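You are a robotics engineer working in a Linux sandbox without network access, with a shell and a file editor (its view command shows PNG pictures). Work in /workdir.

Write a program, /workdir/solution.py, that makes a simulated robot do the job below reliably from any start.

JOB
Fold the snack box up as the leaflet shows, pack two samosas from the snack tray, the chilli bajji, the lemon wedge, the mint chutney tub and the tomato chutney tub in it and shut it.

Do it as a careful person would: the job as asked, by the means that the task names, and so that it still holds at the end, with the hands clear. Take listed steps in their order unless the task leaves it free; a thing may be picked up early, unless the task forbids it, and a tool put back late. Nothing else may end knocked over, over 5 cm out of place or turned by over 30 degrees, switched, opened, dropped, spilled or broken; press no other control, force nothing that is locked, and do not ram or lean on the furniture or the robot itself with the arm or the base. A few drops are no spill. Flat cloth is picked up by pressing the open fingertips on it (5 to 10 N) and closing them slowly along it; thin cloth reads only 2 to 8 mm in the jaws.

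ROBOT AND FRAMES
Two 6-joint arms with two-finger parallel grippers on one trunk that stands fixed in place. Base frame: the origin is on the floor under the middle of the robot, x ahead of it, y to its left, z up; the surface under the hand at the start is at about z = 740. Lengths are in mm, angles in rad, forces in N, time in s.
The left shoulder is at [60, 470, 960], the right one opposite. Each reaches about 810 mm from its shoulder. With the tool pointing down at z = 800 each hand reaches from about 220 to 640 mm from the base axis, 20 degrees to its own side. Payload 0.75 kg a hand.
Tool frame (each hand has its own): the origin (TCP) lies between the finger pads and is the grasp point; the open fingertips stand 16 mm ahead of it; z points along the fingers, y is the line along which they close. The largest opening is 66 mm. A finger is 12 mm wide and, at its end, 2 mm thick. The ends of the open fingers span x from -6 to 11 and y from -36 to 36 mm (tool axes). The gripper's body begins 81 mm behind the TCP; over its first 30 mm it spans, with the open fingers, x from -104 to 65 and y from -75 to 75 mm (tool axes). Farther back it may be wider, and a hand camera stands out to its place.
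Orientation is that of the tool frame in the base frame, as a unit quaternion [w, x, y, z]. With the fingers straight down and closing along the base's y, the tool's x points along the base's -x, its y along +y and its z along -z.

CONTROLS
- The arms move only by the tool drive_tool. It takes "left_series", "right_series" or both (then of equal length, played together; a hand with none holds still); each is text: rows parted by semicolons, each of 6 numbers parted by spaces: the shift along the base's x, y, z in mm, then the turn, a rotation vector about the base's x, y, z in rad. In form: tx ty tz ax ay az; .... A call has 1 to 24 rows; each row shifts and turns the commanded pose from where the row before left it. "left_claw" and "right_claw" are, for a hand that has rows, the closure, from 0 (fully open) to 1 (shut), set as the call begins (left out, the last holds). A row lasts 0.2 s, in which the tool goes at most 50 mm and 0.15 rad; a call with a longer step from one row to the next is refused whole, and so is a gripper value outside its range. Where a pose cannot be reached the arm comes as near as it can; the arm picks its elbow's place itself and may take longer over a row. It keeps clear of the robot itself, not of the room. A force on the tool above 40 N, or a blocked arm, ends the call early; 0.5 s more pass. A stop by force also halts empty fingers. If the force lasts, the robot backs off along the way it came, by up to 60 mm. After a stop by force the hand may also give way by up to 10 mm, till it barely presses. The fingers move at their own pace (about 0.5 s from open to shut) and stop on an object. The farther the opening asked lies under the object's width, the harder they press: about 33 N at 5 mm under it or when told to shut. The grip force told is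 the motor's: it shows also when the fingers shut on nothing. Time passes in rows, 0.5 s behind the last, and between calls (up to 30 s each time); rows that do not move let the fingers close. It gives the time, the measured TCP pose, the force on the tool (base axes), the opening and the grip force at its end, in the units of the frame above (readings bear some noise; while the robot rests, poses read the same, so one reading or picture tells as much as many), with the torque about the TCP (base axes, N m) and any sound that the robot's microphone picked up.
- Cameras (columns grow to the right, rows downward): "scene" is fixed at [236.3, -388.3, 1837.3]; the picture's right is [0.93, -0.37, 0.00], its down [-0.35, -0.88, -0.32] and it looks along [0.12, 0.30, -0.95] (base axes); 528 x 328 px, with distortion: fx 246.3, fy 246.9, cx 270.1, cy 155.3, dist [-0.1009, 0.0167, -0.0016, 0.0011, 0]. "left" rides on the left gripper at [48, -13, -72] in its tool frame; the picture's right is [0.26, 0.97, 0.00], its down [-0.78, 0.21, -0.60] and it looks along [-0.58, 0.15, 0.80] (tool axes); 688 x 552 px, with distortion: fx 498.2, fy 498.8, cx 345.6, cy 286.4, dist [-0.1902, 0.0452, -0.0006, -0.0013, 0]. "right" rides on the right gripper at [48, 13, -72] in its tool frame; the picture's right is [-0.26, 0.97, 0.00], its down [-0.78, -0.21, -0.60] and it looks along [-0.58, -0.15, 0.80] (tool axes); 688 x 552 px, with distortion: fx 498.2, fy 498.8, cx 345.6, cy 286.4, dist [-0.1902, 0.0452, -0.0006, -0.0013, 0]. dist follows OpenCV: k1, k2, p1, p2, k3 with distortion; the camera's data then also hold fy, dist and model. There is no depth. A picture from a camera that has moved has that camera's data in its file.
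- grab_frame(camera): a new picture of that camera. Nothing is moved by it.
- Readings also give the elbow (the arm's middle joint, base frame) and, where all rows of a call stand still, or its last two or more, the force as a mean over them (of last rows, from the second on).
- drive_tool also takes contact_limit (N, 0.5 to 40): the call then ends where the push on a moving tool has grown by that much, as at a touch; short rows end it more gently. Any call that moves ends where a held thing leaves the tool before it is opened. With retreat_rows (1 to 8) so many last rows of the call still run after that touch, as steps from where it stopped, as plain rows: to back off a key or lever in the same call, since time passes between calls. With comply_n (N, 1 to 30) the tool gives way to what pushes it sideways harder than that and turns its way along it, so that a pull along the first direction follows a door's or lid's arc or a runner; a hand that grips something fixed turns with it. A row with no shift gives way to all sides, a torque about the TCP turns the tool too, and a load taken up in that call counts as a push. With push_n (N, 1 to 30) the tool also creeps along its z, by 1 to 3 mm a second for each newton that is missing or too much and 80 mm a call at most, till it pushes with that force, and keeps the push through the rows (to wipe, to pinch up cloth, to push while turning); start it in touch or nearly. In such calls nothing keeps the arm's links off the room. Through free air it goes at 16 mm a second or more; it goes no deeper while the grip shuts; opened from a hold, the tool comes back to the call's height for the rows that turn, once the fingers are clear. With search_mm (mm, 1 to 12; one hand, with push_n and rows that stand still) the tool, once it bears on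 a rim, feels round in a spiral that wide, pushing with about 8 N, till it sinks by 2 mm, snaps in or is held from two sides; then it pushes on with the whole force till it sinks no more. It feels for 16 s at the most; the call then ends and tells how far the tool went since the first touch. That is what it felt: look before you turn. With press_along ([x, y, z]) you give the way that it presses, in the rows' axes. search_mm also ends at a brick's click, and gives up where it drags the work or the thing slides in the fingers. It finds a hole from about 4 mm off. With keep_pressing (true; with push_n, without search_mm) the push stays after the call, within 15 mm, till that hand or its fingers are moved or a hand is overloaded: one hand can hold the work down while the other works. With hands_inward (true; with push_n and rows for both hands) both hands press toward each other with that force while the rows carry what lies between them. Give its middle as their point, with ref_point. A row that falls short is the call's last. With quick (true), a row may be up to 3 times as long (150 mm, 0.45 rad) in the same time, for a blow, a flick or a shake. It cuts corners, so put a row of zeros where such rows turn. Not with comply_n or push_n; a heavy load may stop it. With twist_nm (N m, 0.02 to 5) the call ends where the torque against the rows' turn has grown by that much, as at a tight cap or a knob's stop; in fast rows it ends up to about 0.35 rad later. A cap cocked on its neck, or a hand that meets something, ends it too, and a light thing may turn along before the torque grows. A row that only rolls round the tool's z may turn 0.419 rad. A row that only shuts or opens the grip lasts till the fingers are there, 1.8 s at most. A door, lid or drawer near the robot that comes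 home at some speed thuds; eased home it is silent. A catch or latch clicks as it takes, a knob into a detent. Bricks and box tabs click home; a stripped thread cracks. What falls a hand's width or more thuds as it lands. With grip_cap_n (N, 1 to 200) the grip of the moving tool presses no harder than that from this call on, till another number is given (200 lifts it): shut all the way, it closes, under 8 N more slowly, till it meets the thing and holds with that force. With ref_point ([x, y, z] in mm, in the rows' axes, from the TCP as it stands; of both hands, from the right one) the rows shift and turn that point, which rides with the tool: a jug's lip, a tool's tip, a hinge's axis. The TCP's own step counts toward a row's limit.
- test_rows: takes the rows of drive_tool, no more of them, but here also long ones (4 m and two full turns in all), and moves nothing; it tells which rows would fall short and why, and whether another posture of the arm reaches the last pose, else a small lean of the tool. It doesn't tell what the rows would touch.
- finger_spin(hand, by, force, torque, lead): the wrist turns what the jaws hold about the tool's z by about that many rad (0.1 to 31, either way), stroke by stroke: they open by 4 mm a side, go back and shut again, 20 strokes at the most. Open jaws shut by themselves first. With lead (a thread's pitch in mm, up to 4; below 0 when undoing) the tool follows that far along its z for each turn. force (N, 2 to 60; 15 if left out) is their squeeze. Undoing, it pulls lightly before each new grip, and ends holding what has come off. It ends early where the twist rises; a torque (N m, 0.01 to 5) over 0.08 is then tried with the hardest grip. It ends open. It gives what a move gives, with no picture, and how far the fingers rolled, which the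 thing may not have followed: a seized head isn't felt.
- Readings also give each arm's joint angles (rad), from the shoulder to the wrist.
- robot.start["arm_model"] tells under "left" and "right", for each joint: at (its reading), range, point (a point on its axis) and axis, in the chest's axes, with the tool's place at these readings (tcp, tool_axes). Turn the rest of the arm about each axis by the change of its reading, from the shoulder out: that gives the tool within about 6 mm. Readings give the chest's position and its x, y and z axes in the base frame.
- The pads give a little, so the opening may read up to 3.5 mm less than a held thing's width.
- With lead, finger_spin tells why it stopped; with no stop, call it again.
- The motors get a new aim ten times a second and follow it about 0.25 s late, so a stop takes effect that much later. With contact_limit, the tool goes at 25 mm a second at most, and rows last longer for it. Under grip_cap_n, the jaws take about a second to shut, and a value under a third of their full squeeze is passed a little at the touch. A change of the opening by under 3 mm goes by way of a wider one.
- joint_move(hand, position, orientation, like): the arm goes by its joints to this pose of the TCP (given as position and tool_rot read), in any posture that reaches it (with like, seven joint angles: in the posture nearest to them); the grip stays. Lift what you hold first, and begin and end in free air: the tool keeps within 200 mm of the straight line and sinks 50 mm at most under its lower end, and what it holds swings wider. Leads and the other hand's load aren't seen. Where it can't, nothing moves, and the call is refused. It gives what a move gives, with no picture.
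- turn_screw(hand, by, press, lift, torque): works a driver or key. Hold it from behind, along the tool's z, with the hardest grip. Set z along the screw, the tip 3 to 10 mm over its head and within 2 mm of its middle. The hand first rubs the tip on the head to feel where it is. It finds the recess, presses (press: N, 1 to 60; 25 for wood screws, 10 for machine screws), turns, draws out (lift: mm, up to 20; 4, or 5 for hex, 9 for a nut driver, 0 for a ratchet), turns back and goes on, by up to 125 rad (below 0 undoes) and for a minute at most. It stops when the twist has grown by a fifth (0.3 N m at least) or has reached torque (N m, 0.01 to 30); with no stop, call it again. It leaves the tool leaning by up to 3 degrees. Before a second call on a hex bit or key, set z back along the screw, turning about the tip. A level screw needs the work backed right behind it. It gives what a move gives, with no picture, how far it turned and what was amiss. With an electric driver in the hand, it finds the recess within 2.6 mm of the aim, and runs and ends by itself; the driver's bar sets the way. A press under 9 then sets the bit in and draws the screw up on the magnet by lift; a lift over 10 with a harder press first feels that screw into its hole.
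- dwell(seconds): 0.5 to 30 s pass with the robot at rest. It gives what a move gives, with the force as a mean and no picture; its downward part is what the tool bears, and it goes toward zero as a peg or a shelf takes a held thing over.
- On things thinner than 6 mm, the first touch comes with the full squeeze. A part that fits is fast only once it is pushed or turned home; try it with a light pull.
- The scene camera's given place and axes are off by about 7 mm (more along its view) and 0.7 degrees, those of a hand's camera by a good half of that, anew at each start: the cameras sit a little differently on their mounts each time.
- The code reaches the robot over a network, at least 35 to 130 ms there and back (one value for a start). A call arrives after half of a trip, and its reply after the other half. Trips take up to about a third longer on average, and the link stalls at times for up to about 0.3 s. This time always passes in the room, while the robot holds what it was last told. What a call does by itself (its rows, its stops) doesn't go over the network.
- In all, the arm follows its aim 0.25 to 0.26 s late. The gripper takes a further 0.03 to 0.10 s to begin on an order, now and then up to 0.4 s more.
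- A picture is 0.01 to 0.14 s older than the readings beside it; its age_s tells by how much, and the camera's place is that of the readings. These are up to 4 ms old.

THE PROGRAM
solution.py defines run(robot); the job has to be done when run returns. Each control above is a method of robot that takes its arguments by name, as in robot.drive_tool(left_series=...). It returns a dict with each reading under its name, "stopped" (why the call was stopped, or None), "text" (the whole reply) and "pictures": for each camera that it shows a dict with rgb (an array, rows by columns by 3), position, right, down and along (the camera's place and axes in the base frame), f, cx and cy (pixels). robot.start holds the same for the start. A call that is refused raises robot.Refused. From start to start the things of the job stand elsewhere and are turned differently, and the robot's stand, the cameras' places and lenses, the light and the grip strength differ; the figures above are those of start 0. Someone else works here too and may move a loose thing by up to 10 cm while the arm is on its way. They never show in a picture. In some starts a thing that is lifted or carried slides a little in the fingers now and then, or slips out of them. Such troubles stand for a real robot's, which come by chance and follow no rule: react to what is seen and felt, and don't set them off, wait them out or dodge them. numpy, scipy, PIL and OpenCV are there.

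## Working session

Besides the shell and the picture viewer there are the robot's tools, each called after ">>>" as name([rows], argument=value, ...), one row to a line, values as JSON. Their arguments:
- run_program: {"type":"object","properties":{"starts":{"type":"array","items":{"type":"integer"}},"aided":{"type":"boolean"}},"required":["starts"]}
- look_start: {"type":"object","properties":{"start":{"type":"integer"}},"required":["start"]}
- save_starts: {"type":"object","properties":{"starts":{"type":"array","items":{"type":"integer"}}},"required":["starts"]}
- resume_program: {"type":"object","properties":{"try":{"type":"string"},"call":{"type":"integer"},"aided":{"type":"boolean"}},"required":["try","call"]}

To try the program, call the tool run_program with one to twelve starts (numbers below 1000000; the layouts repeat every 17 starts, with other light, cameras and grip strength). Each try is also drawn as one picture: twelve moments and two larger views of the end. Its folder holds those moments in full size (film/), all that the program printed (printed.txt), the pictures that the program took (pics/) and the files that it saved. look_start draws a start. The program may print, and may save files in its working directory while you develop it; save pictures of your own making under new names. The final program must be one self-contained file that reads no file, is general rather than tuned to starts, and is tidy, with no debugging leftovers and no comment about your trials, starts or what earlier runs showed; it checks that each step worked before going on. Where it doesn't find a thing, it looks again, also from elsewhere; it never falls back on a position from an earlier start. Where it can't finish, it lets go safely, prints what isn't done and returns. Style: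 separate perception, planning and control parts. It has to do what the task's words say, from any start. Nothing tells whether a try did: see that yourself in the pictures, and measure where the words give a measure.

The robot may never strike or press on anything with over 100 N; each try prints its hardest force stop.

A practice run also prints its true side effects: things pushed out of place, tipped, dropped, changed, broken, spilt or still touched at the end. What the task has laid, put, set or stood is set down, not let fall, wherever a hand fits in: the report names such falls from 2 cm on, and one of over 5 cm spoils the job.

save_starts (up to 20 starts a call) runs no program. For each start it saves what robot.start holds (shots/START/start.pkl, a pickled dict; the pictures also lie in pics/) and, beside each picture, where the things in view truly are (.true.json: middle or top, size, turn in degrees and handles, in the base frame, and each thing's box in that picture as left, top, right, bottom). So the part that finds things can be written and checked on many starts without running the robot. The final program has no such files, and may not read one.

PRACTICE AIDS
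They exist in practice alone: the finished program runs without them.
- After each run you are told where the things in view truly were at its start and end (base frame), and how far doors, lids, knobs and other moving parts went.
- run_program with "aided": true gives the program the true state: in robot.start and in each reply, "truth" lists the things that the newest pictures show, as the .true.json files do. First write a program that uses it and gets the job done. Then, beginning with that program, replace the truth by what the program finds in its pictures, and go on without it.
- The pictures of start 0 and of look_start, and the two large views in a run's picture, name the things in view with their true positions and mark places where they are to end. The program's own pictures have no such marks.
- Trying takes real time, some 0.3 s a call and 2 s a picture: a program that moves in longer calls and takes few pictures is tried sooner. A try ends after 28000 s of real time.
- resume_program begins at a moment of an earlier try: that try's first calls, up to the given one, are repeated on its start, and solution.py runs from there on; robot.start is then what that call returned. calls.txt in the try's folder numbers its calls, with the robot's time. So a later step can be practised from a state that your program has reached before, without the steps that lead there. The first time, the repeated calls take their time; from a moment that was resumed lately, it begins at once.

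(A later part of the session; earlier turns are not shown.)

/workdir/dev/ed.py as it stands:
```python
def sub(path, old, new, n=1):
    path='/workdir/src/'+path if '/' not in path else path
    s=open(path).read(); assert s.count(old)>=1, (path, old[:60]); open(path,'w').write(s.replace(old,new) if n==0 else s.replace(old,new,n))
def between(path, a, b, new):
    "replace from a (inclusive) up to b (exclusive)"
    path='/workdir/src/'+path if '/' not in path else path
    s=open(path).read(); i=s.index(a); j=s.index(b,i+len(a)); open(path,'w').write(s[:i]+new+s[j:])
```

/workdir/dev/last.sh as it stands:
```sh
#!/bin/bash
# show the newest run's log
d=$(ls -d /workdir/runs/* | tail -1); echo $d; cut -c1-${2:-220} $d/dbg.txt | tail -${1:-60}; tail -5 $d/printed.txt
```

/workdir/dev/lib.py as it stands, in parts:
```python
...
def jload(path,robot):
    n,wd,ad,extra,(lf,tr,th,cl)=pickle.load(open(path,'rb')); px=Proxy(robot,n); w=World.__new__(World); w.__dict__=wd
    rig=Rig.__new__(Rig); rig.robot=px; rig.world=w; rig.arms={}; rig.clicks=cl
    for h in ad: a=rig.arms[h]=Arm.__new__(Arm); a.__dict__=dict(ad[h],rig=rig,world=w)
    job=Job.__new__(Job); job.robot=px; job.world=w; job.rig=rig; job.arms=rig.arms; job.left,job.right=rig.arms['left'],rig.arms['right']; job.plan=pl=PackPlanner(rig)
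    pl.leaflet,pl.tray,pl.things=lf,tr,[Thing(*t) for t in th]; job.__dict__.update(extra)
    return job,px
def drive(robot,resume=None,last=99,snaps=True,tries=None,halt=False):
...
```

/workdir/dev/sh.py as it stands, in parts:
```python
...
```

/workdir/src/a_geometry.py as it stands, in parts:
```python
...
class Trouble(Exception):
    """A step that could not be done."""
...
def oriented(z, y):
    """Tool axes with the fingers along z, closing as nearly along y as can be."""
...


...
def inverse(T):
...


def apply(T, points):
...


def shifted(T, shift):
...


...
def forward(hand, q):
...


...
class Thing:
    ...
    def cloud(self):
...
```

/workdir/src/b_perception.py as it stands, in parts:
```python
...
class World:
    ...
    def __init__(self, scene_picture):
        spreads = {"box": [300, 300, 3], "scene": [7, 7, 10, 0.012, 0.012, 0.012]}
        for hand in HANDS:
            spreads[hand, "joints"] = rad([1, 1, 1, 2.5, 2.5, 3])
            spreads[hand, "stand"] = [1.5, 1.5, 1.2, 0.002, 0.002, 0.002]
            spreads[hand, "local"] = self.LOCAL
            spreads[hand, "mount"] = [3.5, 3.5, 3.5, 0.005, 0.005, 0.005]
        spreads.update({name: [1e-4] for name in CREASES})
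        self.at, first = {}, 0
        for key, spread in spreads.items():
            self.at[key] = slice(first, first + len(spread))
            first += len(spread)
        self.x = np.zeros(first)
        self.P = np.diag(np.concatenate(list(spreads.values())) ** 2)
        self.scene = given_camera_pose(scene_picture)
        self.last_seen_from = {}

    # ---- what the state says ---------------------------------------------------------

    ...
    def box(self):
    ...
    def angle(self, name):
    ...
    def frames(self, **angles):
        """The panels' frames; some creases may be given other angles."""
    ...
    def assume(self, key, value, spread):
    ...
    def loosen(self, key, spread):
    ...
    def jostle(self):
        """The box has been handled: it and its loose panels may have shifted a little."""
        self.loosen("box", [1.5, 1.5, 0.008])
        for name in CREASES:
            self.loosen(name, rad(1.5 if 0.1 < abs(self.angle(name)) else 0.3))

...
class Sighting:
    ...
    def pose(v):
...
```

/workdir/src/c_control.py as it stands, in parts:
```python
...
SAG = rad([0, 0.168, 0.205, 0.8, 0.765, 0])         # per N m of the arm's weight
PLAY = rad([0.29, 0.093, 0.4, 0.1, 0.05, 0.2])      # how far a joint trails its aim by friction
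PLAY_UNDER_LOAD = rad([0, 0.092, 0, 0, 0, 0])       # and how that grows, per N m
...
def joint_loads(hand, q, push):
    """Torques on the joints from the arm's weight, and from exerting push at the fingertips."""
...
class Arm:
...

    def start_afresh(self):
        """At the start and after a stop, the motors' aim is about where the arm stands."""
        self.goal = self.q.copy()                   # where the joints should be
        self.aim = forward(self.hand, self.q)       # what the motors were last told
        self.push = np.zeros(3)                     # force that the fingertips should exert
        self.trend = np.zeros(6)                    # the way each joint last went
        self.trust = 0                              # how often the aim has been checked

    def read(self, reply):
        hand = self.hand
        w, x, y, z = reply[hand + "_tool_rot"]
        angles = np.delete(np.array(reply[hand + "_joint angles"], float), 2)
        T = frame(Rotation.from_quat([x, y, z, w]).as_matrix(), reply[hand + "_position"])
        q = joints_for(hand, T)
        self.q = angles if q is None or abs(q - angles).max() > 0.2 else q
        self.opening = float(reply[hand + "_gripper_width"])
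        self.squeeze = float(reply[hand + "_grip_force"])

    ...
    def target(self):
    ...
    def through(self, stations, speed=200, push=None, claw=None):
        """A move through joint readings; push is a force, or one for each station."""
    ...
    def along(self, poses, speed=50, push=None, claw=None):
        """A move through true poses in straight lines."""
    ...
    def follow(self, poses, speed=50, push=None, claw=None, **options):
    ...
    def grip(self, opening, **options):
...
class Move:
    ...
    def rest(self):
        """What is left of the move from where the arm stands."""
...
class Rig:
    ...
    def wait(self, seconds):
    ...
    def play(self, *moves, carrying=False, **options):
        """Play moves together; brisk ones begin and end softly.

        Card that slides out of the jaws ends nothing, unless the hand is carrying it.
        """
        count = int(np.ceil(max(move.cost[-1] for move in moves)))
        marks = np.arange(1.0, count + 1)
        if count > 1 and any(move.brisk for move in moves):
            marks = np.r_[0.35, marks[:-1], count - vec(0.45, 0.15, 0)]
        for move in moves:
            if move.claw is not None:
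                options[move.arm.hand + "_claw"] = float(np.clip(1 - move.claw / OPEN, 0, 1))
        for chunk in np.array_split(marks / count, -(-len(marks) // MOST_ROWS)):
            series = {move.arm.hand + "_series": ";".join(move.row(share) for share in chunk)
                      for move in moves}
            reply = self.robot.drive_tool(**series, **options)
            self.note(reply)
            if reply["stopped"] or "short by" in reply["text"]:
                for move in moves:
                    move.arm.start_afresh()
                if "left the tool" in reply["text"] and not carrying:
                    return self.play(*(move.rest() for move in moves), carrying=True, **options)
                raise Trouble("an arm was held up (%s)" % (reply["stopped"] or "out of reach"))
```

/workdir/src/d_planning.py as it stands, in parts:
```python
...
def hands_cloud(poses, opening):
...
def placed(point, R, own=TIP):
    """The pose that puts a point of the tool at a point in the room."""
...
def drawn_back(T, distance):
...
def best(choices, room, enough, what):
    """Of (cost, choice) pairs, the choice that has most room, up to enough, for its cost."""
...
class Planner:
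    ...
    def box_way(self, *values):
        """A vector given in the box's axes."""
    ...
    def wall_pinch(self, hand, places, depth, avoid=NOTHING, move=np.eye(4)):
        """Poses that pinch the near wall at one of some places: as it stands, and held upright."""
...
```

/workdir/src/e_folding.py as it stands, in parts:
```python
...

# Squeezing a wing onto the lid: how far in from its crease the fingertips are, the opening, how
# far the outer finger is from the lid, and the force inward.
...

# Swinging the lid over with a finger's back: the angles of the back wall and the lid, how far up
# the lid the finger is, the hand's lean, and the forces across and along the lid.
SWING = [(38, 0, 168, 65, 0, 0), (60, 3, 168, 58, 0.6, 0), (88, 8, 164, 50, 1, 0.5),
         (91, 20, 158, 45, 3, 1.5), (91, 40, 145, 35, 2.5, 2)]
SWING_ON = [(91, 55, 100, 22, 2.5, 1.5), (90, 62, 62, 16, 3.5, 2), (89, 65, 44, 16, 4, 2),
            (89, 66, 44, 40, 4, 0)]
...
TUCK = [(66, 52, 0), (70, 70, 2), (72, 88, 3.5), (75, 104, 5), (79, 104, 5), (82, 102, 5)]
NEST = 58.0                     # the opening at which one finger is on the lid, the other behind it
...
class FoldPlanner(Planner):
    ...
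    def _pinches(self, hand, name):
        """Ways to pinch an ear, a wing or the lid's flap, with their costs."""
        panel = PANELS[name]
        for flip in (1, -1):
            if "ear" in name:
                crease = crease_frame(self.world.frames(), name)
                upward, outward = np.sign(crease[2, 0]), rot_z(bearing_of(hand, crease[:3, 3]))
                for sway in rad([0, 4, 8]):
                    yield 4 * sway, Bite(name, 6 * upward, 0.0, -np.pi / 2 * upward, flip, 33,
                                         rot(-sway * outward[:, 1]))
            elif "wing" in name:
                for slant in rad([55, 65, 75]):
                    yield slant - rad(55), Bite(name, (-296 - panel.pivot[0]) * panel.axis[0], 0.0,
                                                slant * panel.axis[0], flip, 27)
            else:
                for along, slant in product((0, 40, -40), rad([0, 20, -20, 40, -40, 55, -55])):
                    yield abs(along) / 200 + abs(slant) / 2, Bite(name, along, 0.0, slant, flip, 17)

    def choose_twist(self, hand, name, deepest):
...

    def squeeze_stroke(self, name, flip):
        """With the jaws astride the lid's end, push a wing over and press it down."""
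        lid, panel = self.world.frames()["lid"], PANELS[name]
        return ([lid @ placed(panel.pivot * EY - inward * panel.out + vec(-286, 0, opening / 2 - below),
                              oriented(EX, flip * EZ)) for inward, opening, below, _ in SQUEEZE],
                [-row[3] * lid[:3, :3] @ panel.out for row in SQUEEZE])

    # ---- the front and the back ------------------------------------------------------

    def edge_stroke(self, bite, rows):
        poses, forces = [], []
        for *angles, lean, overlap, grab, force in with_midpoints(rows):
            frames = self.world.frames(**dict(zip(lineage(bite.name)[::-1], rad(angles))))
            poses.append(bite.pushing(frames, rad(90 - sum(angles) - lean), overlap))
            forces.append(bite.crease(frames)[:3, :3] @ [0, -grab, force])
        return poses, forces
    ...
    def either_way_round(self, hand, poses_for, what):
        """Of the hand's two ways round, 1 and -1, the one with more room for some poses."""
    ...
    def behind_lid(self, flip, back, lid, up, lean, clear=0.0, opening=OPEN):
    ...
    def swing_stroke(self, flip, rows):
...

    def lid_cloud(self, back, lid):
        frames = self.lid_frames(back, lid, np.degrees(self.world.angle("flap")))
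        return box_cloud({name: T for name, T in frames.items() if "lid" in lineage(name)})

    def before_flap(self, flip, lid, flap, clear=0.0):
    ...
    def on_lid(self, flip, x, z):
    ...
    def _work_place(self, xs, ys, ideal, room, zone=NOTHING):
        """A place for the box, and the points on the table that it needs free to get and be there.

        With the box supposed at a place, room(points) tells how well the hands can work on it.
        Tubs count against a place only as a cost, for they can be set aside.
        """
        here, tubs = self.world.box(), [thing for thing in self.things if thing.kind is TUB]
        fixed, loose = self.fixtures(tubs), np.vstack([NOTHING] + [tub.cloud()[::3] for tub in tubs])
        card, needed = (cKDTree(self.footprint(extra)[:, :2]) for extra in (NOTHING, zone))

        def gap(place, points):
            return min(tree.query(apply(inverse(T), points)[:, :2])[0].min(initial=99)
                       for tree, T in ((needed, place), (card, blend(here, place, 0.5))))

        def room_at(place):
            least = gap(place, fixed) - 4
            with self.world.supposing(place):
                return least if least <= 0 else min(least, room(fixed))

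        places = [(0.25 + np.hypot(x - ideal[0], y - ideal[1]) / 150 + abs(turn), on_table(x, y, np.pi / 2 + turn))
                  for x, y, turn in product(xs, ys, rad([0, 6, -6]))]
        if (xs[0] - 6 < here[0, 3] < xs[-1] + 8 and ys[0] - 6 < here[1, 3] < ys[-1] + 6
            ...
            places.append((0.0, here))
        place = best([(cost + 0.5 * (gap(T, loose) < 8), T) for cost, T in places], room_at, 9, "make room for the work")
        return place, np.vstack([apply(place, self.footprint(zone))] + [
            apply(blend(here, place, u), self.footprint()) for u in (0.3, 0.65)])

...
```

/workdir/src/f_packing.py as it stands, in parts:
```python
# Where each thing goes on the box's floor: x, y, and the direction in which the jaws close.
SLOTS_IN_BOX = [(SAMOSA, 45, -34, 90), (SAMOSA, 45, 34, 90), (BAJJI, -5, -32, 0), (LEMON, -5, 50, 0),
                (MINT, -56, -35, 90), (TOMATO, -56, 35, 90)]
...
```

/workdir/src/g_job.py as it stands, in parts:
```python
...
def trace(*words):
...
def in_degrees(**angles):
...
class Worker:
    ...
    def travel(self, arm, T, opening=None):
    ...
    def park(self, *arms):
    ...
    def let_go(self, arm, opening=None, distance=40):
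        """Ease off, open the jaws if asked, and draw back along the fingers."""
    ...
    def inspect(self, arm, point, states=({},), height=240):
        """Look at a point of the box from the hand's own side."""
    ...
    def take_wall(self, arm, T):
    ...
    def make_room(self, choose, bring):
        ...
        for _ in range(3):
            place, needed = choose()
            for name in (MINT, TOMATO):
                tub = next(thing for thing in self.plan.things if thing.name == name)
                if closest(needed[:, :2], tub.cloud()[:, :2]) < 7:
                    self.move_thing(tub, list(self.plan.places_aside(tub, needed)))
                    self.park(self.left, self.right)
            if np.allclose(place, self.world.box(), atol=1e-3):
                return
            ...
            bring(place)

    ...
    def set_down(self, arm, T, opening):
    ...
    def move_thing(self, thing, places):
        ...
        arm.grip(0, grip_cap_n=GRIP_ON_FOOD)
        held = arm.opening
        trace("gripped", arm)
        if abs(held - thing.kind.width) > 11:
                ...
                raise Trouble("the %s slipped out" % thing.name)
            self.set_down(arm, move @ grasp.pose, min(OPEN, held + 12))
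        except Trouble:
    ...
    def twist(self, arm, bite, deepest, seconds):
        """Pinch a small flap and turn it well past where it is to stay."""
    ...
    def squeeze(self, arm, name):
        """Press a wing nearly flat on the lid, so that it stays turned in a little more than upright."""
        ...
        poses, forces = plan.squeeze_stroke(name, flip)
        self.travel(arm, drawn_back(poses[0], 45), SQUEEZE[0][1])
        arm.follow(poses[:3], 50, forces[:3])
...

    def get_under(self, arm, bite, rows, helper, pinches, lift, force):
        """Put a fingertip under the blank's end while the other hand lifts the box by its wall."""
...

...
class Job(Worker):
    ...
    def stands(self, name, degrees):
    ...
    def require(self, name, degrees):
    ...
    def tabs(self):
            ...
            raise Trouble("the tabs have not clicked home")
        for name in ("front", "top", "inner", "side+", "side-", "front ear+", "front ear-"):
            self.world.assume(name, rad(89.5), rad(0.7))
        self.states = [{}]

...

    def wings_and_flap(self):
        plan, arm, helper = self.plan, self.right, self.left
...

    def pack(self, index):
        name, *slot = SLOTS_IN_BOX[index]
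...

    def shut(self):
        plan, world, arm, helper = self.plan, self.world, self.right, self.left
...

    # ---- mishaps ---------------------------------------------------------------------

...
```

```bash
cd /workdir; sed -n '18,30p' runs/048_start8/calls.txt | cut -c1-260; cat > solution.py <<'EOF'
import numpy as np
def run(robot):
    print(robot.start['text'])
    r=robot.dwell(seconds=1); print(r['text'])
    r=robot.drive_tool(left_series="0 0 0 0 0 0;0 0 0 0 0 0"); print(r['text'])
EOF
grep -n "^36[1-5]" runs/048_start8/calls.txt | cut -c1-200
```

```text
18 24.0 s grab_frame
19 24.4 s grab_frame
20 26.2 s drive_tool
21 28.3 s drive_tool
22 28.4 s grab_frame
23 30.7 s drive_tool
24 32.7 s drive_tool
25 32.9 s grab_frame
26 34.9 s drive_tool
27 37.4 s drive_tool
28 37.5 s grab_frame
29 40.0 s drive_tool
30 42.5 s drive_tool
361:361 919.2 s drive_tool
362:362 919.3 s grab_frame
363:363 920.5 s drive_tool
364:364 921.3 s drive_tool
365:365 921.4 s grab_frame
```

>>> resume_program(try="048_start8", call=363)

```text
start 8: the program ran to its end; ended at 923 s after 2 calls; force stops 0; side effects: snack box is still touched; snack box lid is still touched; snack box right dust is still touched; picture: runs/049_start8/film.png
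truly, at the start (base frame, mm): snack box middle [422.0, 31.0, 741.0], turned 177.0 degrees; samosa middle [569.0, 425.0, 762.0], turned 92.0 degrees; snack box inside top [422.0, 29.0, 743.0], turned 177.0 degrees; samosa middle [505.0, 446.0, 762.0], turned 152.0 degrees; chilli bajji middle [412.0, 405.0, 756.0], turned -178.0 degrees; lemon wedge middle [405.0, 462.0, 755.0], turned -168.0 degrees; mint chutney tub middle [642.0, -427.0, 755.0], turned 151.0 degrees; tomato chutney tub middle [315.0, -388.0, 755.0], turned 179.0 degrees; snack box right back ear middle [295.0, -83.0, 741.0], turned to 0.0 degrees (shut 90.0, open 0.0); snack box back wall middle [415.0, -90.0, 741.0], turned to -0.0 degrees (shut 90.0, open 0.0); snack box right lid wing middle [298.0, -203.0, 741.0], turned to 0.0 degrees (shut 90.0, open 0.0); snack box lid middle [409.0, -205.0, 741.0], turned to 0.0 degrees (shut 90.0, open 0.0); snack box right side middle [301.0, 37.0, 741.0], turned to 0.0 degrees (shut 90.0, open 0.0); snack box left back ear middle [536.0, -96.0, 741.0], turned to 0.0 degrees (shut 90.0, open 0.0); snack box left lid wing middle [520.0, -214.0, 741.0], turned to 0.0 degrees (shut 90.0, open 0.0); snack box left side middle [542.0, 24.0, 741.0], turned to 0.0 degrees (shut 90.0, open 0.0)
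truly, at the end (base frame, mm): snack box middle [403.0, 21.0, 741.0], turned 179.0 degrees; samosa middle [569.0, 425.0, 762.0], turned 92.0 degrees; snack box inside top [403.0, 20.0, 743.0], turned 179.0 degrees; samosa middle [505.0, 446.0, 762.0], turned 152.0 degrees; chilli bajji middle [412.0, 405.0, 756.0], turned -178.0 degrees; lemon wedge middle [405.0, 462.0, 755.0], turned -168.0 degrees; mint chutney tub middle [642.0, -427.0, 755.0], turned 151.0 degrees; tomato chutney tub middle [315.0, -388.0, 755.0], turned 179.0 degrees; snack box right lid wing middle [325.0, -184.0, 832.0], turned to 170.8 degrees (shut 90.0, open 0.0); snack box lid flap middle [397.0, -273.0, 896.0], turned to -4.6 degrees (shut 90.0, open 0.0); snack box lid middle [398.0, -185.0, 828.0], turned to 2.5 degrees (shut 90.0, open 0.0); snack box right side middle [307.0, 23.0, 766.0], turned to 91.1 degrees (shut 90.0, open 0.0); snack box back wall middle [400.0, -95.0, 756.0], turned to 36.4 degrees (shut 90.0, open 0.0); snack box left side middle [499.0, 19.0, 766.0], turned to 91.3 degrees (shut 90.0, open 0.0); snack box right back ear middle [332.0, -71.0, 765.0], turned to 88.7 degrees (shut 90.0, open 0.0); snack box inner wall middle [405.0, 111.0, 766.0], turned to 88.4 degrees (shut 90.0, open 0.0)
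truly, parts that move: snack box right back ear turns from 90 (shut) to 0 (open) degrees: 0 at the start, 0 to 88.8 on the way, 88.7 at the end; snack box back wall turns from 90 (shut) to 0 (open) degrees: -0 at the start, -0 to 38.8 on the way, 36.4 at the end; snack box right lid wing turns from 90 (shut) to 0 (open) degrees: 0 at the start, -0.1 to 170.8 on the way, 170.8 at the end; snack box lid turns from 90 (shut) to 0 (open) degrees: 0 at the start, 0 to 3.4 on the way, 2.5 at the end; snack box right side turns from 90 (shut) to 0 (open) degrees: 0 at the start, 0 to 91.2 on the way, 91.1 at the end; snack box left back ear turns from 90 (shut) to 0 (open) degrees: 0 at the start, 0 to 88.1 on the way, 88.1 at the end; snack box left lid wing turns from 90 (shut) to 0 (open) degrees: 0 at the start, 0 to 1 on the way, 1 at the end; snack box left side turns from 90 (shut) to 0 (open) degrees: 0 at the start, 0 to 91.4 on the way, 91.3 at the end
763.3]
left_tool_rot: [0.138, 0.466, 0.871, -0.072]
left_contact_force: [-2.3, 2.1, 2.5]
left_ft_torque: [0.08, -0.03, 0.02]
left_gripper_width: 0.0
left_grip_force: 26.1
left_joint angles: [0.951, 0.86, 0.0, 1.26, 0.009, 0.709, -0.038]
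left_elbow: [213.8, 251.2, 1108.6]
right_position: [331.4, -236.6, 867.4]
right_tool_rot: [0.018, -0.01, 0.909, 0.415]
right_contact_force: [0.8, -0.6, -0.4]
right_ft_torque: [0.1, 0.01, 0.09]
right_gripper_width: 12.7
right_grip_force: 2.5
right_joint angles: [0.3, 0.169, 0.0, 2.372, 1.342, 0.826, -0.812]
right_elbow: [162.2, -439.2, 1244.4]
right joints allow a turn about the tool's z of: [3.84, -2.269]
chest position: [-0.1, 0.2, 960.0]
chest axes: [[1.0, 0.0, 0.0001], [0.0, 1.0, 0.0], [-0.0001, 0.0, 1.0]]
stopped in row 1 (right hand): the held thing left the tool; the commanded pose is now the measured one
t: 922.1
left_position: [397.4, -5.8, 763.5]
left_tool_rot: [0.138, 0.466, 0.871, -0.073]
left_contact_force: [-1.6, 1.9, 1.1]
left_mean force: [-1.77, 1.95, 1.62]
left_ft_torque: [0.0, -0.09, 0.05]
left_gripper_width: 0.0
left_grip_force: 25.7
left_joint angles: [0.951, 0.86, 0.0, 1.26, 0.01, 0.71, -0.038]
left_elbow: [213.8, 251.2, 1108.6]
right_position: [331.5, -236.9, 867.1]
right_tool_rot: [0.018, -0.01, 0.91, 0.415]
right_contact_force: [1.3, -1.6, 0.8]
right_mean force: [1.37, -0.94, 0.09]
right_ft_torque: [0.08, -0.01, 0.09]
right_gripper_width: 8.0
right_grip_force: 4.2
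right_joint angles: [0.3, 0.169, 0.0, 2.372, 1.34, 0.824, -0.812]
right_elbow: [162.2, -439.2, 1244.4]
chest position: [-0.0, 0.2, 960.0]
chest axes: [[1.0, 0.0, 0.0], [0.0, 1.0, 0.0], [0.0, 0.0, 1.0]]
t: 923.3
left_position: [397.4, -5.8, 763.6]
left_tool_rot: [0.138, 0.465, 0.871, -0.072]
left_contact_force: [-1.7, 1.3, 0.3]
left_mean force: [-1.45, 2.04, 0.7]
left_ft_torque: [-0.01, -0.07, 0.0]
left_gripper_width: 0.0
left_grip_force: 25.4
left_joint angles: [0.951, 0.86, 0.0, 1.258, 0.01, 0.71, -0.038]
left_elbow: [213.8, 251.2, 1108.6]
right_position: [331.5, -236.8, 867.1]
right_tool_rot: [0.019, -0.011, 0.91, 0.415]
right_contact_force: [1.6, -1.0, 0.4]
right_mean force: [1.58, -1.05, -0.08]
right_ft_torque: [0.11, -0.01, 0.11]
right_gripper_width: 8.0
right_grip_force: 3.6
right_joint angles: [0.3, 0.169, 0.0, 2.372, 1.34, 0.822, -0.81]
right_elbow: [162.2, -439.2, 1244.4]
left joints allow a turn about the tool's z of: [2.967, -2.967]
chest position: [-0.0, 0.2, 960.0]
chest axes: [[1.0, 0.0, 0.0], [0.0, 1.0, 0.0], [0.0, 0.0, 1.0]]
```

```bash
cd /workdir; grep -E "^(t:|left_pos|left_con|stopped|right_grip)" runs/049_start8/printed.txt | cut -c1-200; python dev/sh.py r048 3 0.6 360 365 367 370 386 390
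```

```text
t: 920.5
left_position: [397.4, -5.8, 763.3]
left_contact_force: [-2.3, 2.1, 2.5]
right_gripper_width: 12.7
right_grip_force: 2.5
stopped in row 1 (right hand): the held thing left the tool; the commanded pose is now the measured one
t: 922.1
left_position: [397.4, -5.8, 763.5]
left_contact_force: [-1.6, 1.9, 1.1]
right_gripper_width: 8.0
right_grip_force: 4.2
t: 923.3
left_position: [397.4, -5.8, 763.6]
left_contact_force: [-1.7, 1.3, 0.3]
right_gripper_width: 8.0
right_grip_force: 3.6
(662, 1239, 3)
```

View /workdir/v/a.png

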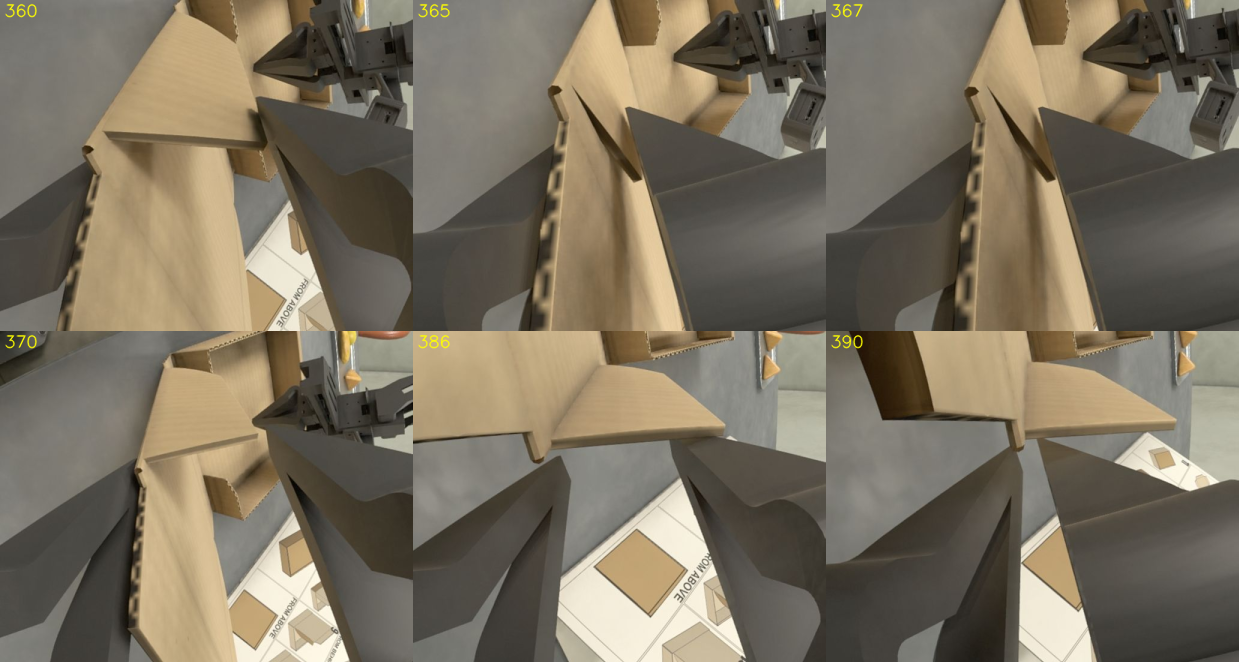

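```bash
cd /workdir; python - <<'EOF'
exec(open('/workdir/dev/ed.py').read())
between('e_folding.py','# Squeezing a wing','# Swinging the lid over','''# Getting the jaws astride the lid and a wing: how far in from the wing's crease the fingertips
# are, how far the outer one is from the lid, and the force inward.
SQUEEZE = [(-28, 4, 0), (-8, 3, 0), (24, 2, 2.0)]
SQUEEZE_OPENING = 35.0

''')
between('e_folding.py','    def squeeze_stroke','    # ---- the front and the back','''    def squeeze_stroke(self, name, flip):
        """With the jaws astride the lid's end, push a wing over until its edge is between them."""
        lid, panel = self.world.frames()["lid"], PANELS[name]
        return ([lid @ placed(panel.pivot * EY - inward * panel.out + vec(-286, 0, SQUEEZE_OPENING / 2 - below),
                              oriented(EX, flip * EZ)) for inward, below, _ in SQUEEZE],
                [-force * lid[:3, :3] @ panel.out for _, _, force in SQUEEZE])

''')
between('g_job.py','        self.travel(arm, drawn_back(poses[0], 45), SQUEEZE[0][1])','    def get_under','''        self.travel(arm, drawn_back(poses[0], 45), SQUEEZE_OPENING)
        arm.follow(poses, 50, forces)
        trace("over", arm, "snap")
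        arm.grip(8)
        self.rig.wait(8)
        trace("squeezed", arm, "snap")
        self.let_go(arm, OPEN, 45)
        self.world.assume(name, rad(98), rad(5))

''')
between('c_control.py','''                for move in moves:
                    move.arm.start_afresh()''','''                raise Trouble("an arm was held up''','''                holds = [arm.through([arm.goal], push=arm.push) for arm in self.arms.values()
                         if arm.push.any() and all(arm is not move.arm for move in moves)]
                for arm in self.arms.values():
                    arm.start_afresh(sagged=not arm.push.any())
                if "left the tool" in reply["text"] and not carrying:
                    for hold in holds:
                        self.play(hold.rest())
                    return self.play(*(move.rest() for move in moves), carrying=True, **options)
''')
between('c_control.py','    def start_afresh','    def read(','''    def start_afresh(self, sagged=False):
        """At the start and after any stop the motors aim at where the arm was, before it sagged."""
        weight = joint_loads(self.hand, self.q, np.zeros(3))[0] * sagged
        droop = np.sign(weight) * np.maximum(0, (SAG - PLAY_UNDER_LOAD) * abs(weight) - PLAY)
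        self.goal = self.q.copy()                   # where the joints should be
        self.aim = forward(self.hand, self.q - droop)   # what the motors were last told
        self.push = np.zeros(3)                     # force that the fingertips should exert
        self.trend = np.sign(droop)                 # the way each joint last went
        self.trust = 0                              # how often the aim has been checked

''')
sub('g_job.py','''                if "wing" in name:
                    self.inspect(arm, apply(inverse(self.world.box()) @ self.world.frames()["lid"], [-260, 0, 0]), height=220)
                    self.squeeze(arm, name)
''','''                if "wing" in name:
                    self.squeeze(arm, name)
''')
EOF
python - <<'EOF'
exec(open('/workdir/dev/lib.py').read())
q=vec(0.3,0.169,2.372,1.34,0.824,-0.812); w=joint_loads('right',q,np.zeros(3))[0]; d=np.sign(w)*np.maximum(0,(SAG-PLAY_UNDER_LOAD)*abs(w)-PLAY); print(w,np.degrees(d),forward('right',q)[:3,3]-forward('right',q-d)[:3,3])
EOF
cat > solution.py <<'EOF'
exec(open('/workdir/dev/lib.py').read())
def run(robot): drive(robot, resume=('045',10), last=10, halt=True)
EOF
```

```text
[ 0.   4.2  2.1 -0.3 -0.4  0. ] [ 0.   0.2  0.  -0.1 -0.2  0. ] [-0.2 -0.7 -2. ]
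```

>>> resume_program(try="045_start8", call=340, aided=true)

```text
start 8: the program ran to its end; ended at 1017 s after 61 calls; force stops 0; side effects: none; picture: runs/050_start8/film.png
truly, at the start (base frame, mm): snack box middle [422.0, 31.0, 741.0], turned 177.0 degrees; samosa middle [569.0, 425.0, 762.0], turned 92.0 degrees; snack box inside top [422.0, 29.0, 743.0], turned 177.0 degrees; samosa middle [505.0, 446.0, 762.0], turned 152.0 degrees; chilli bajji middle [412.0, 405.0, 756.0], turned -178.0 degrees; lemon wedge middle [405.0, 462.0, 755.0], turned -168.0 degrees; mint chutney tub middle [642.0, -427.0, 755.0], turned 151.0 degrees; tomato chutney tub middle [315.0, -388.0, 755.0], turned 179.0 degrees; snack box right back ear middle [295.0, -83.0, 741.0], turned to 0.0 degrees (shut 90.0, open 0.0); snack box back wall middle [415.0, -90.0, 741.0], turned to -0.0 degrees (shut 90.0, open 0.0); snack box right lid wing middle [298.0, -203.0, 741.0], turned to 0.0 degrees (shut 90.0, open 0.0); snack box lid middle [409.0, -205.0, 741.0], turned to 0.0 degrees (shut 90.0, open 0.0); snack box right side middle [301.0, 37.0, 741.0], turned to 0.0 degrees (shut 90.0, open 0.0); snack box left back ear middle [536.0, -96.0, 741.0], turned to 0.0 degrees (shut 90.0, open 0.0); snack box left lid wing middle [520.0, -214.0, 741.0], turned to 0.0 degrees (shut 90.0, open 0.0); snack box left side middle [542.0, 24.0, 741.0], turned to 0.0 degrees (shut 90.0, open 0.0)
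truly, at the end (base frame, mm): snack box middle [403.0, 20.0, 741.0], turned 178.0 degrees; samosa middle [569.0, 425.0, 762.0], turned 92.0 degrees; snack box inside top [403.0, 19.0, 743.0], turned 178.0 degrees; samosa middle [505.0, 446.0, 762.0], turned 152.0 degrees; chilli bajji middle [412.0, 405.0, 756.0], turned -178.0 degrees; lemon wedge middle [405.0, 462.0, 755.0], turned -168.0 degrees; mint chutney tub middle [642.0, -427.0, 755.0], turned 151.0 degrees; tomato chutney tub middle [315.0, -388.0, 755.0], turned 179.0 degrees; snack box lid flap middle [396.0, -257.0, 904.0], turned to 52.7 degrees (shut 90.0, open 0.0); snack box right lid wing middle [310.0, -175.0, 843.0], turned to 101.5 degrees (shut 90.0, open 0.0); snack box lid middle [398.0, -187.0, 827.0], turned to 3.5 degrees (shut 90.0, open 0.0); snack tray middle [476.0, 436.0, 746.0], turned 92.0 degrees; snack box left lid wing middle [486.0, -180.0, 843.0], turned to 101.3 degrees (shut 90.0, open 0.0); snack box wall top middle [406.0, 114.0, 789.0], turned to 90.7 degrees (shut 90.0, open 0.0); snack box front wall middle [406.0, 117.0, 766.0], turned to 89.4 degrees (shut 90.0, open 0.0); snack box back wall middle [400.0, -96.0, 755.0], turned to 35.4 degrees (shut 90.0, open 0.0)
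truly, parts that move: snack box right back ear turns from 90 (shut) to 0 (open) degrees: 0 at the start, 0 to 88.8 on the way, 88.6 at the end; snack box back wall turns from 90 (shut) to 0 (open) degrees: -0 at the start, -0 to 40.4 on the way, 35.4 at the end; snack box right lid wing turns from 90 (shut) to 0 (open) degrees: 0 at the start, -0.1 to 170.1 on the way, 101.5 at the end; snack box lid turns from 90 (shut) to 0 (open) degrees: 0 at the start, 0 to 4.7 on the way, 3.5 at the end; snack box right side turns from 90 (shut) to 0 (open) degrees: 0 at the start, 0 to 91.2 on the way, 90.9 at the end; snack box left back ear turns from 90 (shut) to 0 (open) degrees: 0 at the start, 0 to 88.1 on the way, 88 at the end; snack box left lid wing turns from 90 (shut) to 0 (open) degrees: 0 at the start, 0 to 170.5 on the way, 101.3 at the end; snack box left side turns from 90 (shut) to 0 (open) degrees: 0 at the start, 0 to 91.4 on the way, 91.2 at the end
```

```bash
cd /workdir; dev/last.sh 70 200 | grep -v best
```

```text
/workdir/runs/050_start8
[340] ==== STEP 10 fold the lid's wings and flap in wall 0 cpu 0
[342] hold l [-19.   1.   3.] lag [-1.2 -0.8  1.1] ex [  1.   0. -25.] w 0.0 sq 26
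[344] look r 133/141 at 390 19 89 err -5.0 -0.1 -0.1 f=91 top=89 inner=86 b=39 side+=89 fear+=94 bear+=88 side-=89 fear-=92 bear-=87 | flap=1 Rside=91 b=37 Lside=91 Rbear=89 Lbear=88 inner=88 f=89
[347] pinch r [-249.  120.  130.] lag [-0.2 -1.3 -0.5] ex [ 3. -2. -5.] w 1.7 sq 33
[349] pinch r [-239.   72.  142.] lag [ 0.4 -0.8  0.3] ex [-0. -0.  1.] w 1.8 sq 33
[356] over r [-233.   70.  133.] lag [-0.4 -1.6  0.5] ex [-1. -2.  0.] w 35.5 sq 3
[357] snap | Rwing=124 flap=-1 lid=3
[359] squeezed r [-234.   65.  133.] lag [0.9 3.2 0.8] ex [-1. -0.  1.] w 9.0 sq 4
[360] snap | Rwing=170 b=40
[365] look r 140/158 at 390 21 89 err -4.8 -0.3 -0.0 wing+=102 | b=37
[368] pinch r [-251. -119.  127.] lag [-0.5 -0.6 -0.4] ex [-0. -0.  0.] w 1.6 sq 33
[370] pinch r [-241.  -72.  139.] lag [0.3 1.  0.5] ex [-0.  1.  1.] w 1.7 sq 33
[377] over r [-236.  -69.  131.] lag [ 0.7  1.  -0.4] ex [ 1.  1. -2.] w 35.7 sq 3
[378] snap | Lwing=123 b=36
[380] squeezed r [-234.  -65.  132.] lag [-1.6 -2.7 -0.8] ex [-0.  1. -1.] w 8.3 sq 4
[381] snap | Lwing=170 b=40
[386] look r 117/145 at 389 21 89 err -4.7 -0.3 -0.4 f=93 wing-=105 | b=37
[389] pinch r [-288.    1.  157.] lag [-0.8 -1.   1.1] ex [-1.  0. -1.] w 1.8 sq 33
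[390] pinch r [-261.    0.  158.] lag [-2.2 -0.   1.4] ex [-1.  1.  3.] w 1.9 sq 33
[400] look r 139/156 at 389 21 89 err -4.3 0.4 0.6 flap=57 wing-=103 | flap=53 Lwing=101 Rwing=102 b=35
[401] ==== END wall 186 cpu 2
```

```bash
cd /workdir; python - <<'EOF'
exec(open('/workdir/dev/ed.py').read())
sub('g_job.py','arm.grip(8)','arm.grip(9.5)')
between('g_job.py','    def wings_and_flap','    def pack(','''    def inspect_lid(self, arm):
        self.inspect(arm, apply(inverse(self.world.box()) @ self.world.frames()["lid"], [-260, 0, 0]),
                     self.states, 220)
        self.states = [{}]

    def wings_and_flap(self):
        plan, arm, helper = self.plan, self.right, self.left
        self.hold(helper, [(-20, 0), (0, 0)], plan.lid_cloud(60, 10), -26 * EZ)
        self.inspect_lid(arm)
        for name in ("wing+", "wing-"):
            if not self.stands(name, 60):
                self.twist(arm, plan.choose_twist("right", name, rad(140)), rad(140), 3)
            if not self.stands(name, 91):
                self.squeeze(arm, name)
                self.inspect_lid(arm)
            self.require(name, 89)
        if not self.stands("flap", 35):
            self.twist(arm, plan.choose_twist("right", "flap", rad(98)), rad(98), 2)
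        self.let_go(helper, distance=60)
        self.park(helper)
        self.inspect(arm, vec(-220, 0, 90), height=260)
        self.park(arm)
        self.require("flap", 35)

''')
sub('g_job.py','''        self.world.assume(name, rad(98), rad(5))
''','''        self.states = [{name: rad(99)}, {name: rad(78)}]
''')
between('g_job.py','    def shut(self):','    # ---- mishaps','''    def swing_lid(self, flip):
        """Bring the lid over until its flap hangs before the front wall, and keep it there."""
        plan, arm, helper = self.plan, self.right, self.left
        poses, forces = plan.swing_stroke(flip, SWING)
        avoid = np.vstack([hands_cloud(poses, OPEN)] + [plan.lid_cloud(91, lid) for lid in (20, 30, 42)])
        pinch = plan.wall_pinch("left", (40, 30, 20, 50), 26, avoid)[0]
        self.take_wall(helper, pinch)
        helper.follow([pinch], push=-14 * EZ)
        self.travel(arm, plan.behind_lid(flip, *SWING[0][:4], 25), OPEN)
        arm.follow(poses, 70, forces)
        trace("swung", arm, "snap")
        self.let_go(helper, 22, 60)
        poses, forces = plan.swing_stroke(flip, SWING_ON)
        arm.follow(poses, 70, forces)
        arm.follow([plan.nested(flip, 66, 40)], 20, -4 * EZ, NEST)
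        trace("nested", arm, "snap")
        self.world.assume("back", rad(90), rad(2))
        self.world.assume("lid", rad(66), rad(3))
        self.world.loosen("box", [3, 3, 0.015])
        self.inspect(helper, vec(70, 0, 70), [{}, in_degrees(lid=42)], 220)
        self.require("lid", 55)

    def tuck_flap(self, flip, way):
        """Bend the flap in behind the front wall while the lid comes down on it."""
        plan, arm, helper = self.plan, self.right, self.left
        nested = arm.target()
        self.travel(helper, plan.before_flap(way, *TUCK[0][:2], 25), 0)
        trace("tuck", helper, "snap")
        for lid, flap, force in TUCK:
            self.rig.play(helper.along([plan.before_flap(way, lid, flap)], 40, plan.box_way(-force, 0, -0.3 * force)),
                          arm.along([nested], push=plan.box_way(force, 0, -2)))
            trace("tuck", helper, "snap")
        arm.follow([plan.nested(flip, 82, 32)], push=plan.box_way(5, 0, -4))
        self.rig.play(helper.along([drawn_back(helper.target(), 40)], 40), arm.along([arm.target()], push=-4 * EZ))
        helper.follow([plan.on_lid(way, 100, 100), plan.on_lid(way, 70, 85)], 80)

    def shut(self):
        plan, world, arm, helper = self.plan, self.world, self.right, self.left
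        self.park(arm, helper)
        self.inspect(helper, vec(-40, 0, 30), height=280)
        self.park(helper)
        flap = world.angle("flap")
        ajar = [dict(in_degrees(back=a, lid=b), flap=flap) for a, b in ((36, 3), (45, 20), (52, 35), (55, 50))]
        self.states = ajar + [in_degrees(back=89, lid=a, flap=b) for a, b in ((80, 90), (91, 87))]
        flip = plan.either_way_round("right", lambda f: plan.swing_stroke(f, SWING + SWING_ON)[0], "swing the lid")
        way = plan.either_way_round("left", lambda f: [plan.before_flap(f, *row[:2]) for row in TUCK], "tuck the flap in")
        if self.stands("lid", 72):
            self.travel(helper, plan.on_lid(way, 70, 120), 0)
        else:
            self.swing_lid(flip)
            self.tuck_flap(flip, way)
        helper.follow([plan.on_lid(way, 70, 51)], 40, -5 * EZ)
        self.rig.wait(15)
        trace("pressed", helper, "snap")
        self.let_go(arm)
        self.let_go(helper)
        for name in ("back", "lid", "flap", "wing+", "wing-"):
            world.assume(name, rad(90), rad(2))
        self.park(arm)
        self.inspect(helper, vec(40, 0, 45), self.states)
        self.park(helper)
        self.require("lid", 85)

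''')
sub('e_folding.py','''    def lid_cloud(''','''    def nested(self, flip, lid, lean):
        return self.behind_lid(flip, 90, lid, 44, lean, opening=NEST)

    def lid_cloud(''')
# hysteresis
sub('e_folding.py','''        place = best([(cost + 0.5 * (gap(T, loose) < 8), T) for cost, T in places], room_at, 9, "make room for the work")
''','''        place = best([(cost + 0.5 * (gap(T, loose) < (3 if T is here else 10)), T) for cost, T in places],
                     room_at, 9, "make room for the work")
''')
sub('g_job.py','tub.cloud()[:, :2]) < 7:','tub.cloud()[:, :2]) < (3 if staying else 8):')
sub('g_job.py','''            place, needed = choose()
''','''            place, needed = choose()
            staying = np.allclose(place, self.world.box())
''')
sub('g_job.py','            if np.allclose(place, self.world.box(), atol=1e-3):','            if staying:')
sub('f_packing.py','(BAJJI, -5, -32, 0), (LEMON, -5, 50, 0)','(BAJJI, -5, -29, 0), (LEMON, -5, 54, 0)')
sub('g_job.py','''        held = arm.opening
''','''        held, sunk = arm.opening, (arm.pose() - grasp.pose)[2, 3] * EZ
''')
sub('g_job.py','self.set_down(arm, move @ grasp.pose, min','self.set_down(arm, shifted(move @ grasp.pose, sunk), min')
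sub('b_perception.py','''        self.last_seen_from = {}
''','''        self.last_seen_from = {}
        self.locked = set()             # creases that the tabs hold fast
''')
sub('b_perception.py','''        for name in CREASES:
            self.loosen(name, rad(1.5''','''        for name in set(CREASES) - self.locked:
            self.loosen(name, rad(1.5''')
sub('g_job.py','''        for name in ("front", "top", "inner", "side+", "side-", "front ear+", "front ear-"):
            self.world.assume(name, rad(89.5), rad(0.7))
''','''        self.world.locked = {"front", "top", "inner", "side+", "side-", "front ear+", "front ear-"}
        for name in self.world.locked:
            self.world.assume(name, rad(90), rad(1))
''')
sub('/workdir/dev/lib.py',"w.__dict__=wd","w.__dict__=wd; wd.setdefault('locked',set())")
EOF
cat > solution.py <<'EOF'
exec(open('/workdir/dev/lib.py').read())
def run(robot): drive(robot, resume=('050',11), halt=True)
EOF
ls runs/050_start8/*.pkl; python -c "
import pickle;print(pickle.load(open('/workdir/runs/050_start8/s11.pkl','rb'))[0])"
```

```text
runs/050_start8/s10.pkl
runs/050_start8/s11.pkl
401
```

>>> resume_program(try="050_start8", call=401, aided=true)

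```text
start 8: the program ran to its end; ended at 1317 s after 147 calls; force stops 0; side effects: none; picture: runs/051_start8/film.png
truly, at the start (base frame, mm): snack box middle [422.0, 31.0, 741.0], turned 177.0 degrees; samosa middle [569.0, 425.0, 762.0], turned 92.0 degrees; snack box inside top [422.0, 29.0, 743.0], turned 177.0 degrees; samosa middle [505.0, 446.0, 762.0], turned 152.0 degrees; chilli bajji middle [412.0, 405.0, 756.0], turned -178.0 degrees; lemon wedge middle [405.0, 462.0, 755.0], turned -168.0 degrees; mint chutney tub middle [642.0, -427.0, 755.0], turned 151.0 degrees; tomato chutney tub middle [315.0, -388.0, 755.0], turned 179.0 degrees; snack box right back ear middle [295.0, -83.0, 741.0], turned to 0.0 degrees (shut 90.0, open 0.0); snack box back wall middle [415.0, -90.0, 741.0], turned to -0.0 degrees (shut 90.0, open 0.0); snack box right lid wing middle [298.0, -203.0, 741.0], turned to 0.0 degrees (shut 90.0, open 0.0); snack box lid middle [409.0, -205.0, 741.0], turned to 0.0 degrees (shut 90.0, open 0.0); snack box right side middle [301.0, 37.0, 741.0], turned to 0.0 degrees (shut 90.0, open 0.0); snack box left back ear middle [536.0, -96.0, 741.0], turned to 0.0 degrees (shut 90.0, open 0.0); snack box left lid wing middle [520.0, -214.0, 741.0], turned to 0.0 degrees (shut 90.0, open 0.0); snack box left side middle [542.0, 24.0, 741.0], turned to 0.0 degrees (shut 90.0, open 0.0)
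truly, at the end (base frame, mm): snack box inside top [405.0, 17.0, 743.0], turned 179.0 degrees; snack tray middle [475.0, 441.0, 746.0], turned 92.0 degrees; snack box wall top middle [407.0, 112.0, 790.0], turned to 90.5 degrees (shut 90.0, open 0.0); snack box front wall middle [407.0, 116.0, 766.0], turned to 89.4 degrees (shut 90.0, open 0.0); snack box inner wall middle [407.0, 109.0, 766.0], turned to 88.6 degrees (shut 90.0, open 0.0); snack box lid flap middle [407.0, 104.0, 764.0], turned to 85.3 degrees (shut 90.0, open 0.0); snack box back wall middle [402.0, -79.0, 766.0], turned to 87.5 degrees (shut 90.0, open 0.0); snack box right side middle [308.0, 21.0, 766.0], turned to 89.5 degrees (shut 90.0, open 0.0); snack box lid middle [405.0, 12.0, 786.0], turned to 94.4 degrees (shut 90.0, open 0.0); snack box right lid wing middle [316.0, 17.0, 768.0], turned to 99.9 degrees (shut 90.0, open 0.0)
truly, parts that move: snack box right back ear turns from 90 (shut) to 0 (open) degrees: 0 at the start, 0 to 90 on the way, 89.4 at the end; snack box back wall turns from 90 (shut) to 0 (open) degrees: -0 at the start, -0 to 90.5 on the way, 87.5 at the end; snack box right lid wing turns from 90 (shut) to 0 (open) degrees: 0 at the start, -0.1 to 170.1 on the way, 99.9 at the end; snack box lid turns from 90 (shut) to 0 (open) degrees: 0 at the start, 0 to 94.4 on the way, 94.4 at the end; snack box right side turns from 90 (shut) to 0 (open) degrees: 0 at the start, 0 to 91.2 on the way, 89.5 at the end; snack box left back ear turns from 90 (shut) to 0 (open) degrees: 0 at the start, 0 to 90 on the way, 89.5 at the end; snack box left lid wing turns from 90 (shut) to 0 (open) degrees: 0 at the start, 0 to 170.5 on the way, 100.7 at the end; snack box left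 side turns from 90 (shut) to 0 (open) degrees: 0 at the start, 0 to 91.4 on the way, 91 at the end
```

```bash
cd /workdir; dev/last.sh 150 200 | grep -v -e "best look" -e things
```

```text
/workdir/runs/051_start8
[401] ==== STEP 11 pack a samosa wall 0 cpu 1
[401] best move the samosa room 7 cost 0.00
[403] best move the samosa room 7 cost 0.00
[403] best carry the samosa room 12 cost 1.44
[407] gripped l [435. -93.   4.] lag [ 2.9  0.2 -0.8] ex [ 1. -0. -3.] w 49.3 sq 8
[409] carried l [ 43. -34.  74.] lag [ 2.3 -0.1  1.2] ex [1. 1. 1.] w 49.5 sq 8
[411] down l [ 44. -33.   3.] lag [ 0.7 -1.5  0.9] ex [ 0. -0. -1.] w 49.5 sq 8
[417] ==== STEP 12 pack a samosa wall 25 cpu 2
[417] best move the samosa room 5 cost 0.09
[419] best move the samosa room 5 cost 0.09
[419] best carry the samosa room 12 cost 1.79
[423] gripped l [ 413. -161.    5.] lag [ 3.5  2.5 -0.9] ex [ 1.  2. -1.] w 49.7 sq 6
[426] carried l [45. 34. 75.] lag [0.5 0.2 0.7] ex [0. 0. 1.] w 49.7 sq 5
[428] down l [46. 35.  4.] lag [-0.1 -0.5  1.2] ex [1. 1. 0.] w 49.7 sq 5
[434] ==== STEP 13 pack a chilli bajji wall 54 cpu 4
[434] best move the chilli bajji room 7 cost 0.00
[436] best move the chilli bajji room 7 cost 0.00
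[436] best carry the chilli bajji room 12 cost 2.19
[440] gripped l [383.  16.   4.] lag [ 1.4 -2.2  2. ] ex [1. 1. 5.] w 26.2 sq 8
[443] carried l [ -6. -27.  77.] lag [ 0.8 -1.6  0.6] ex [1. 0. 1.] w 26.2 sq 8
[445] down l [ -6. -27.   2.] lag [ 0.6 -1.8  1.4] ex [2. 1. 1.] w 26.2 sq 8
[450] ==== STEP 14 pack a lemon wedge wall 83 cpu 5
[450] best move the lemon wedge room 7 cost 0.00
[452] best move the lemon wedge room 7 cost 0.06
[452] best carry the lemon wedge room 7 cost 2.08
[456] gripped l [439.  18.   4.] lag [ 1.2 -0.7 -0.3] ex [ 1. -0. -3.] w 22.1 sq 8
[459] carried l [-5. 55. 74.] lag [ 0.5 -1.   0.9] ex [1. 0. 1.] w 21.8 sq 7
[461] down l [-6. 55.  3.] lag [ 0.9 -0.6 -0.1] ex [ 0.  0. -1.] w 21.8 sq 5
[466] ==== STEP 15 pack a mint chutney tub wall 112 cpu 6
[467] best move the mint chutney tub room 7 cost 0.00
[469] best move the mint chutney tub room 7 cost 0.06
[469] best carry the mint chutney tub room 12 cost 3.66
[473] gripped r [-435. -256.    4.] lag [ 0.4 -0.9  3.8] ex [-0.  2.  3.] w 44.7 sq 8
[476] carried r [-55. -35.  83.] lag [-1.4 -0.1  0.1] ex [-1.  1.  1.] w 44.7 sq 8
[478] down r [-57. -31.   6.] lag [ 1.3 -3.7  1.2] ex [-0. -0. -0.] w 44.7 sq 7
[483] ==== STEP 16 pack a tomato chutney tub wall 139 cpu 7
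[483] best move the tomato chutney tub room 7 cost 0.25
[485] best move the tomato chutney tub room 7 cost 0.29
[485] best carry the tomato chutney tub room 12 cost 3.64
[489] gripped r [-410.   75.    6.] lag [-0.1 -1.7  2. ] ex [-1.  1.  8.] w 45.6 sq 8
[492] carried r [-57.  41.  81.] lag [ 1.  -0.6  1.8] ex [-1.  1.  2.] w 45.6 sq 8
[494] down r [-56.  41.  10.] lag [ 0.1 -1.3 -0.6] ex [ 0. -0. -2.] w 45.6 sq 8
[499] ==== STEP 17 shut the lid wall 163 cpu 9
[502] look l 74/76 at 393 22 88 err -4.4 0.6 -0.4 f=90 top=86 inner=91 b=39 flap=57 side+=89 fear+=93 bear+=89 wing+=101 side-=89 fear-=93 bear-=87 wing-=102 | flap=53 top=91 inner=88 f=89 Rside=91 Ls
[503] best swing the lid room 33 cost 0.00
[503] best tuck the flap in room 40 cost 0.00
[503] best take hold of the box room 3 cost 0.19
[506] pinch l [39. 97. 28.] lag [ 1.  -0.1 -0.2] ex [4. 3. 1.] w 2.1 sq 33
[510] swung r [-31.   2. 137.] lag [ 0.9 -1.7  3.7] ex [-2.  1.  1.] w 65.9 sq 0
[511] snap | lid=40 Rside=89 Lwing=101 Rwing=101
[516] nested r [-81.   0.  51.] lag [ 0.2 -0.2 -0.8] ex [ 0. -0. -5.] w 58.5 sq 1
[517] snap | b=90 Lbear=90 Rbear=90 lid=61 flap=49
[520] look l 72/74 at 393 21 88 err -5.1 0.4 -0.6 b=92 lid=62 flap=46 | lid=64 flap=42
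[521] tuck l [108.  -0. 138.] lag [-0.4  0.3 -0.7] ex [-1. -0. -1.] w 0.1 sq 24
[522] snap | 
[523] tuck l [ 95.   0. 116.] lag [-0.  -0.3 -0.9] ex [-1. -1. -1.] w 0.1 sq 23
[524] snap | flap=54
[525] tuck l [93.  1. 96.] lag [ 1.7 -0.7 -1.6] ex [-1.  1. -1.] w 0.1 sq 23
[526] snap | flap=62 b=86 lid=73
[527] tuck l [87.  1. 85.] lag [ 2.6 -1.1 -2.3] ex [-2.  1. -2.] w 0.1 sq 23
[528] snap | flap=80 lid=75
[529] tuck l [82.  1. 73.] lag [ 2.1 -1.4 -1.7] ex [-5. -1. -3.] w 0.1 sq 22
[530] snap | flap=96 lid=78
[531] tuck l [82.  3. 60.] lag [ 3.1 -2.6 -1.1] ex [-4. -1. -3.] w 0.1 sq 23
[532] snap | flap=99 lid=82
[533] tuck l [83.  3. 50.] lag [ 3.5 -2.9 -1.2] ex [-3.  0. -3.] w 0.1 sq 23
[534] snap | lid=84
[539] pressed l [73.  4. 46.] lag [-2.9 -3.8  5.3] ex [-0. -1. -2.] w 0.1 sq 23
[540] snap | b=88 flap=85 lid=94
[547] look l 85/93 at 392 19 88 err -5.2 0.1 -0.8 b=89 lid=91 flap=87 side+=87 wing+=90 wing-=90 | Rwing=100
[548] ==== END wall 303 cpu 12
```

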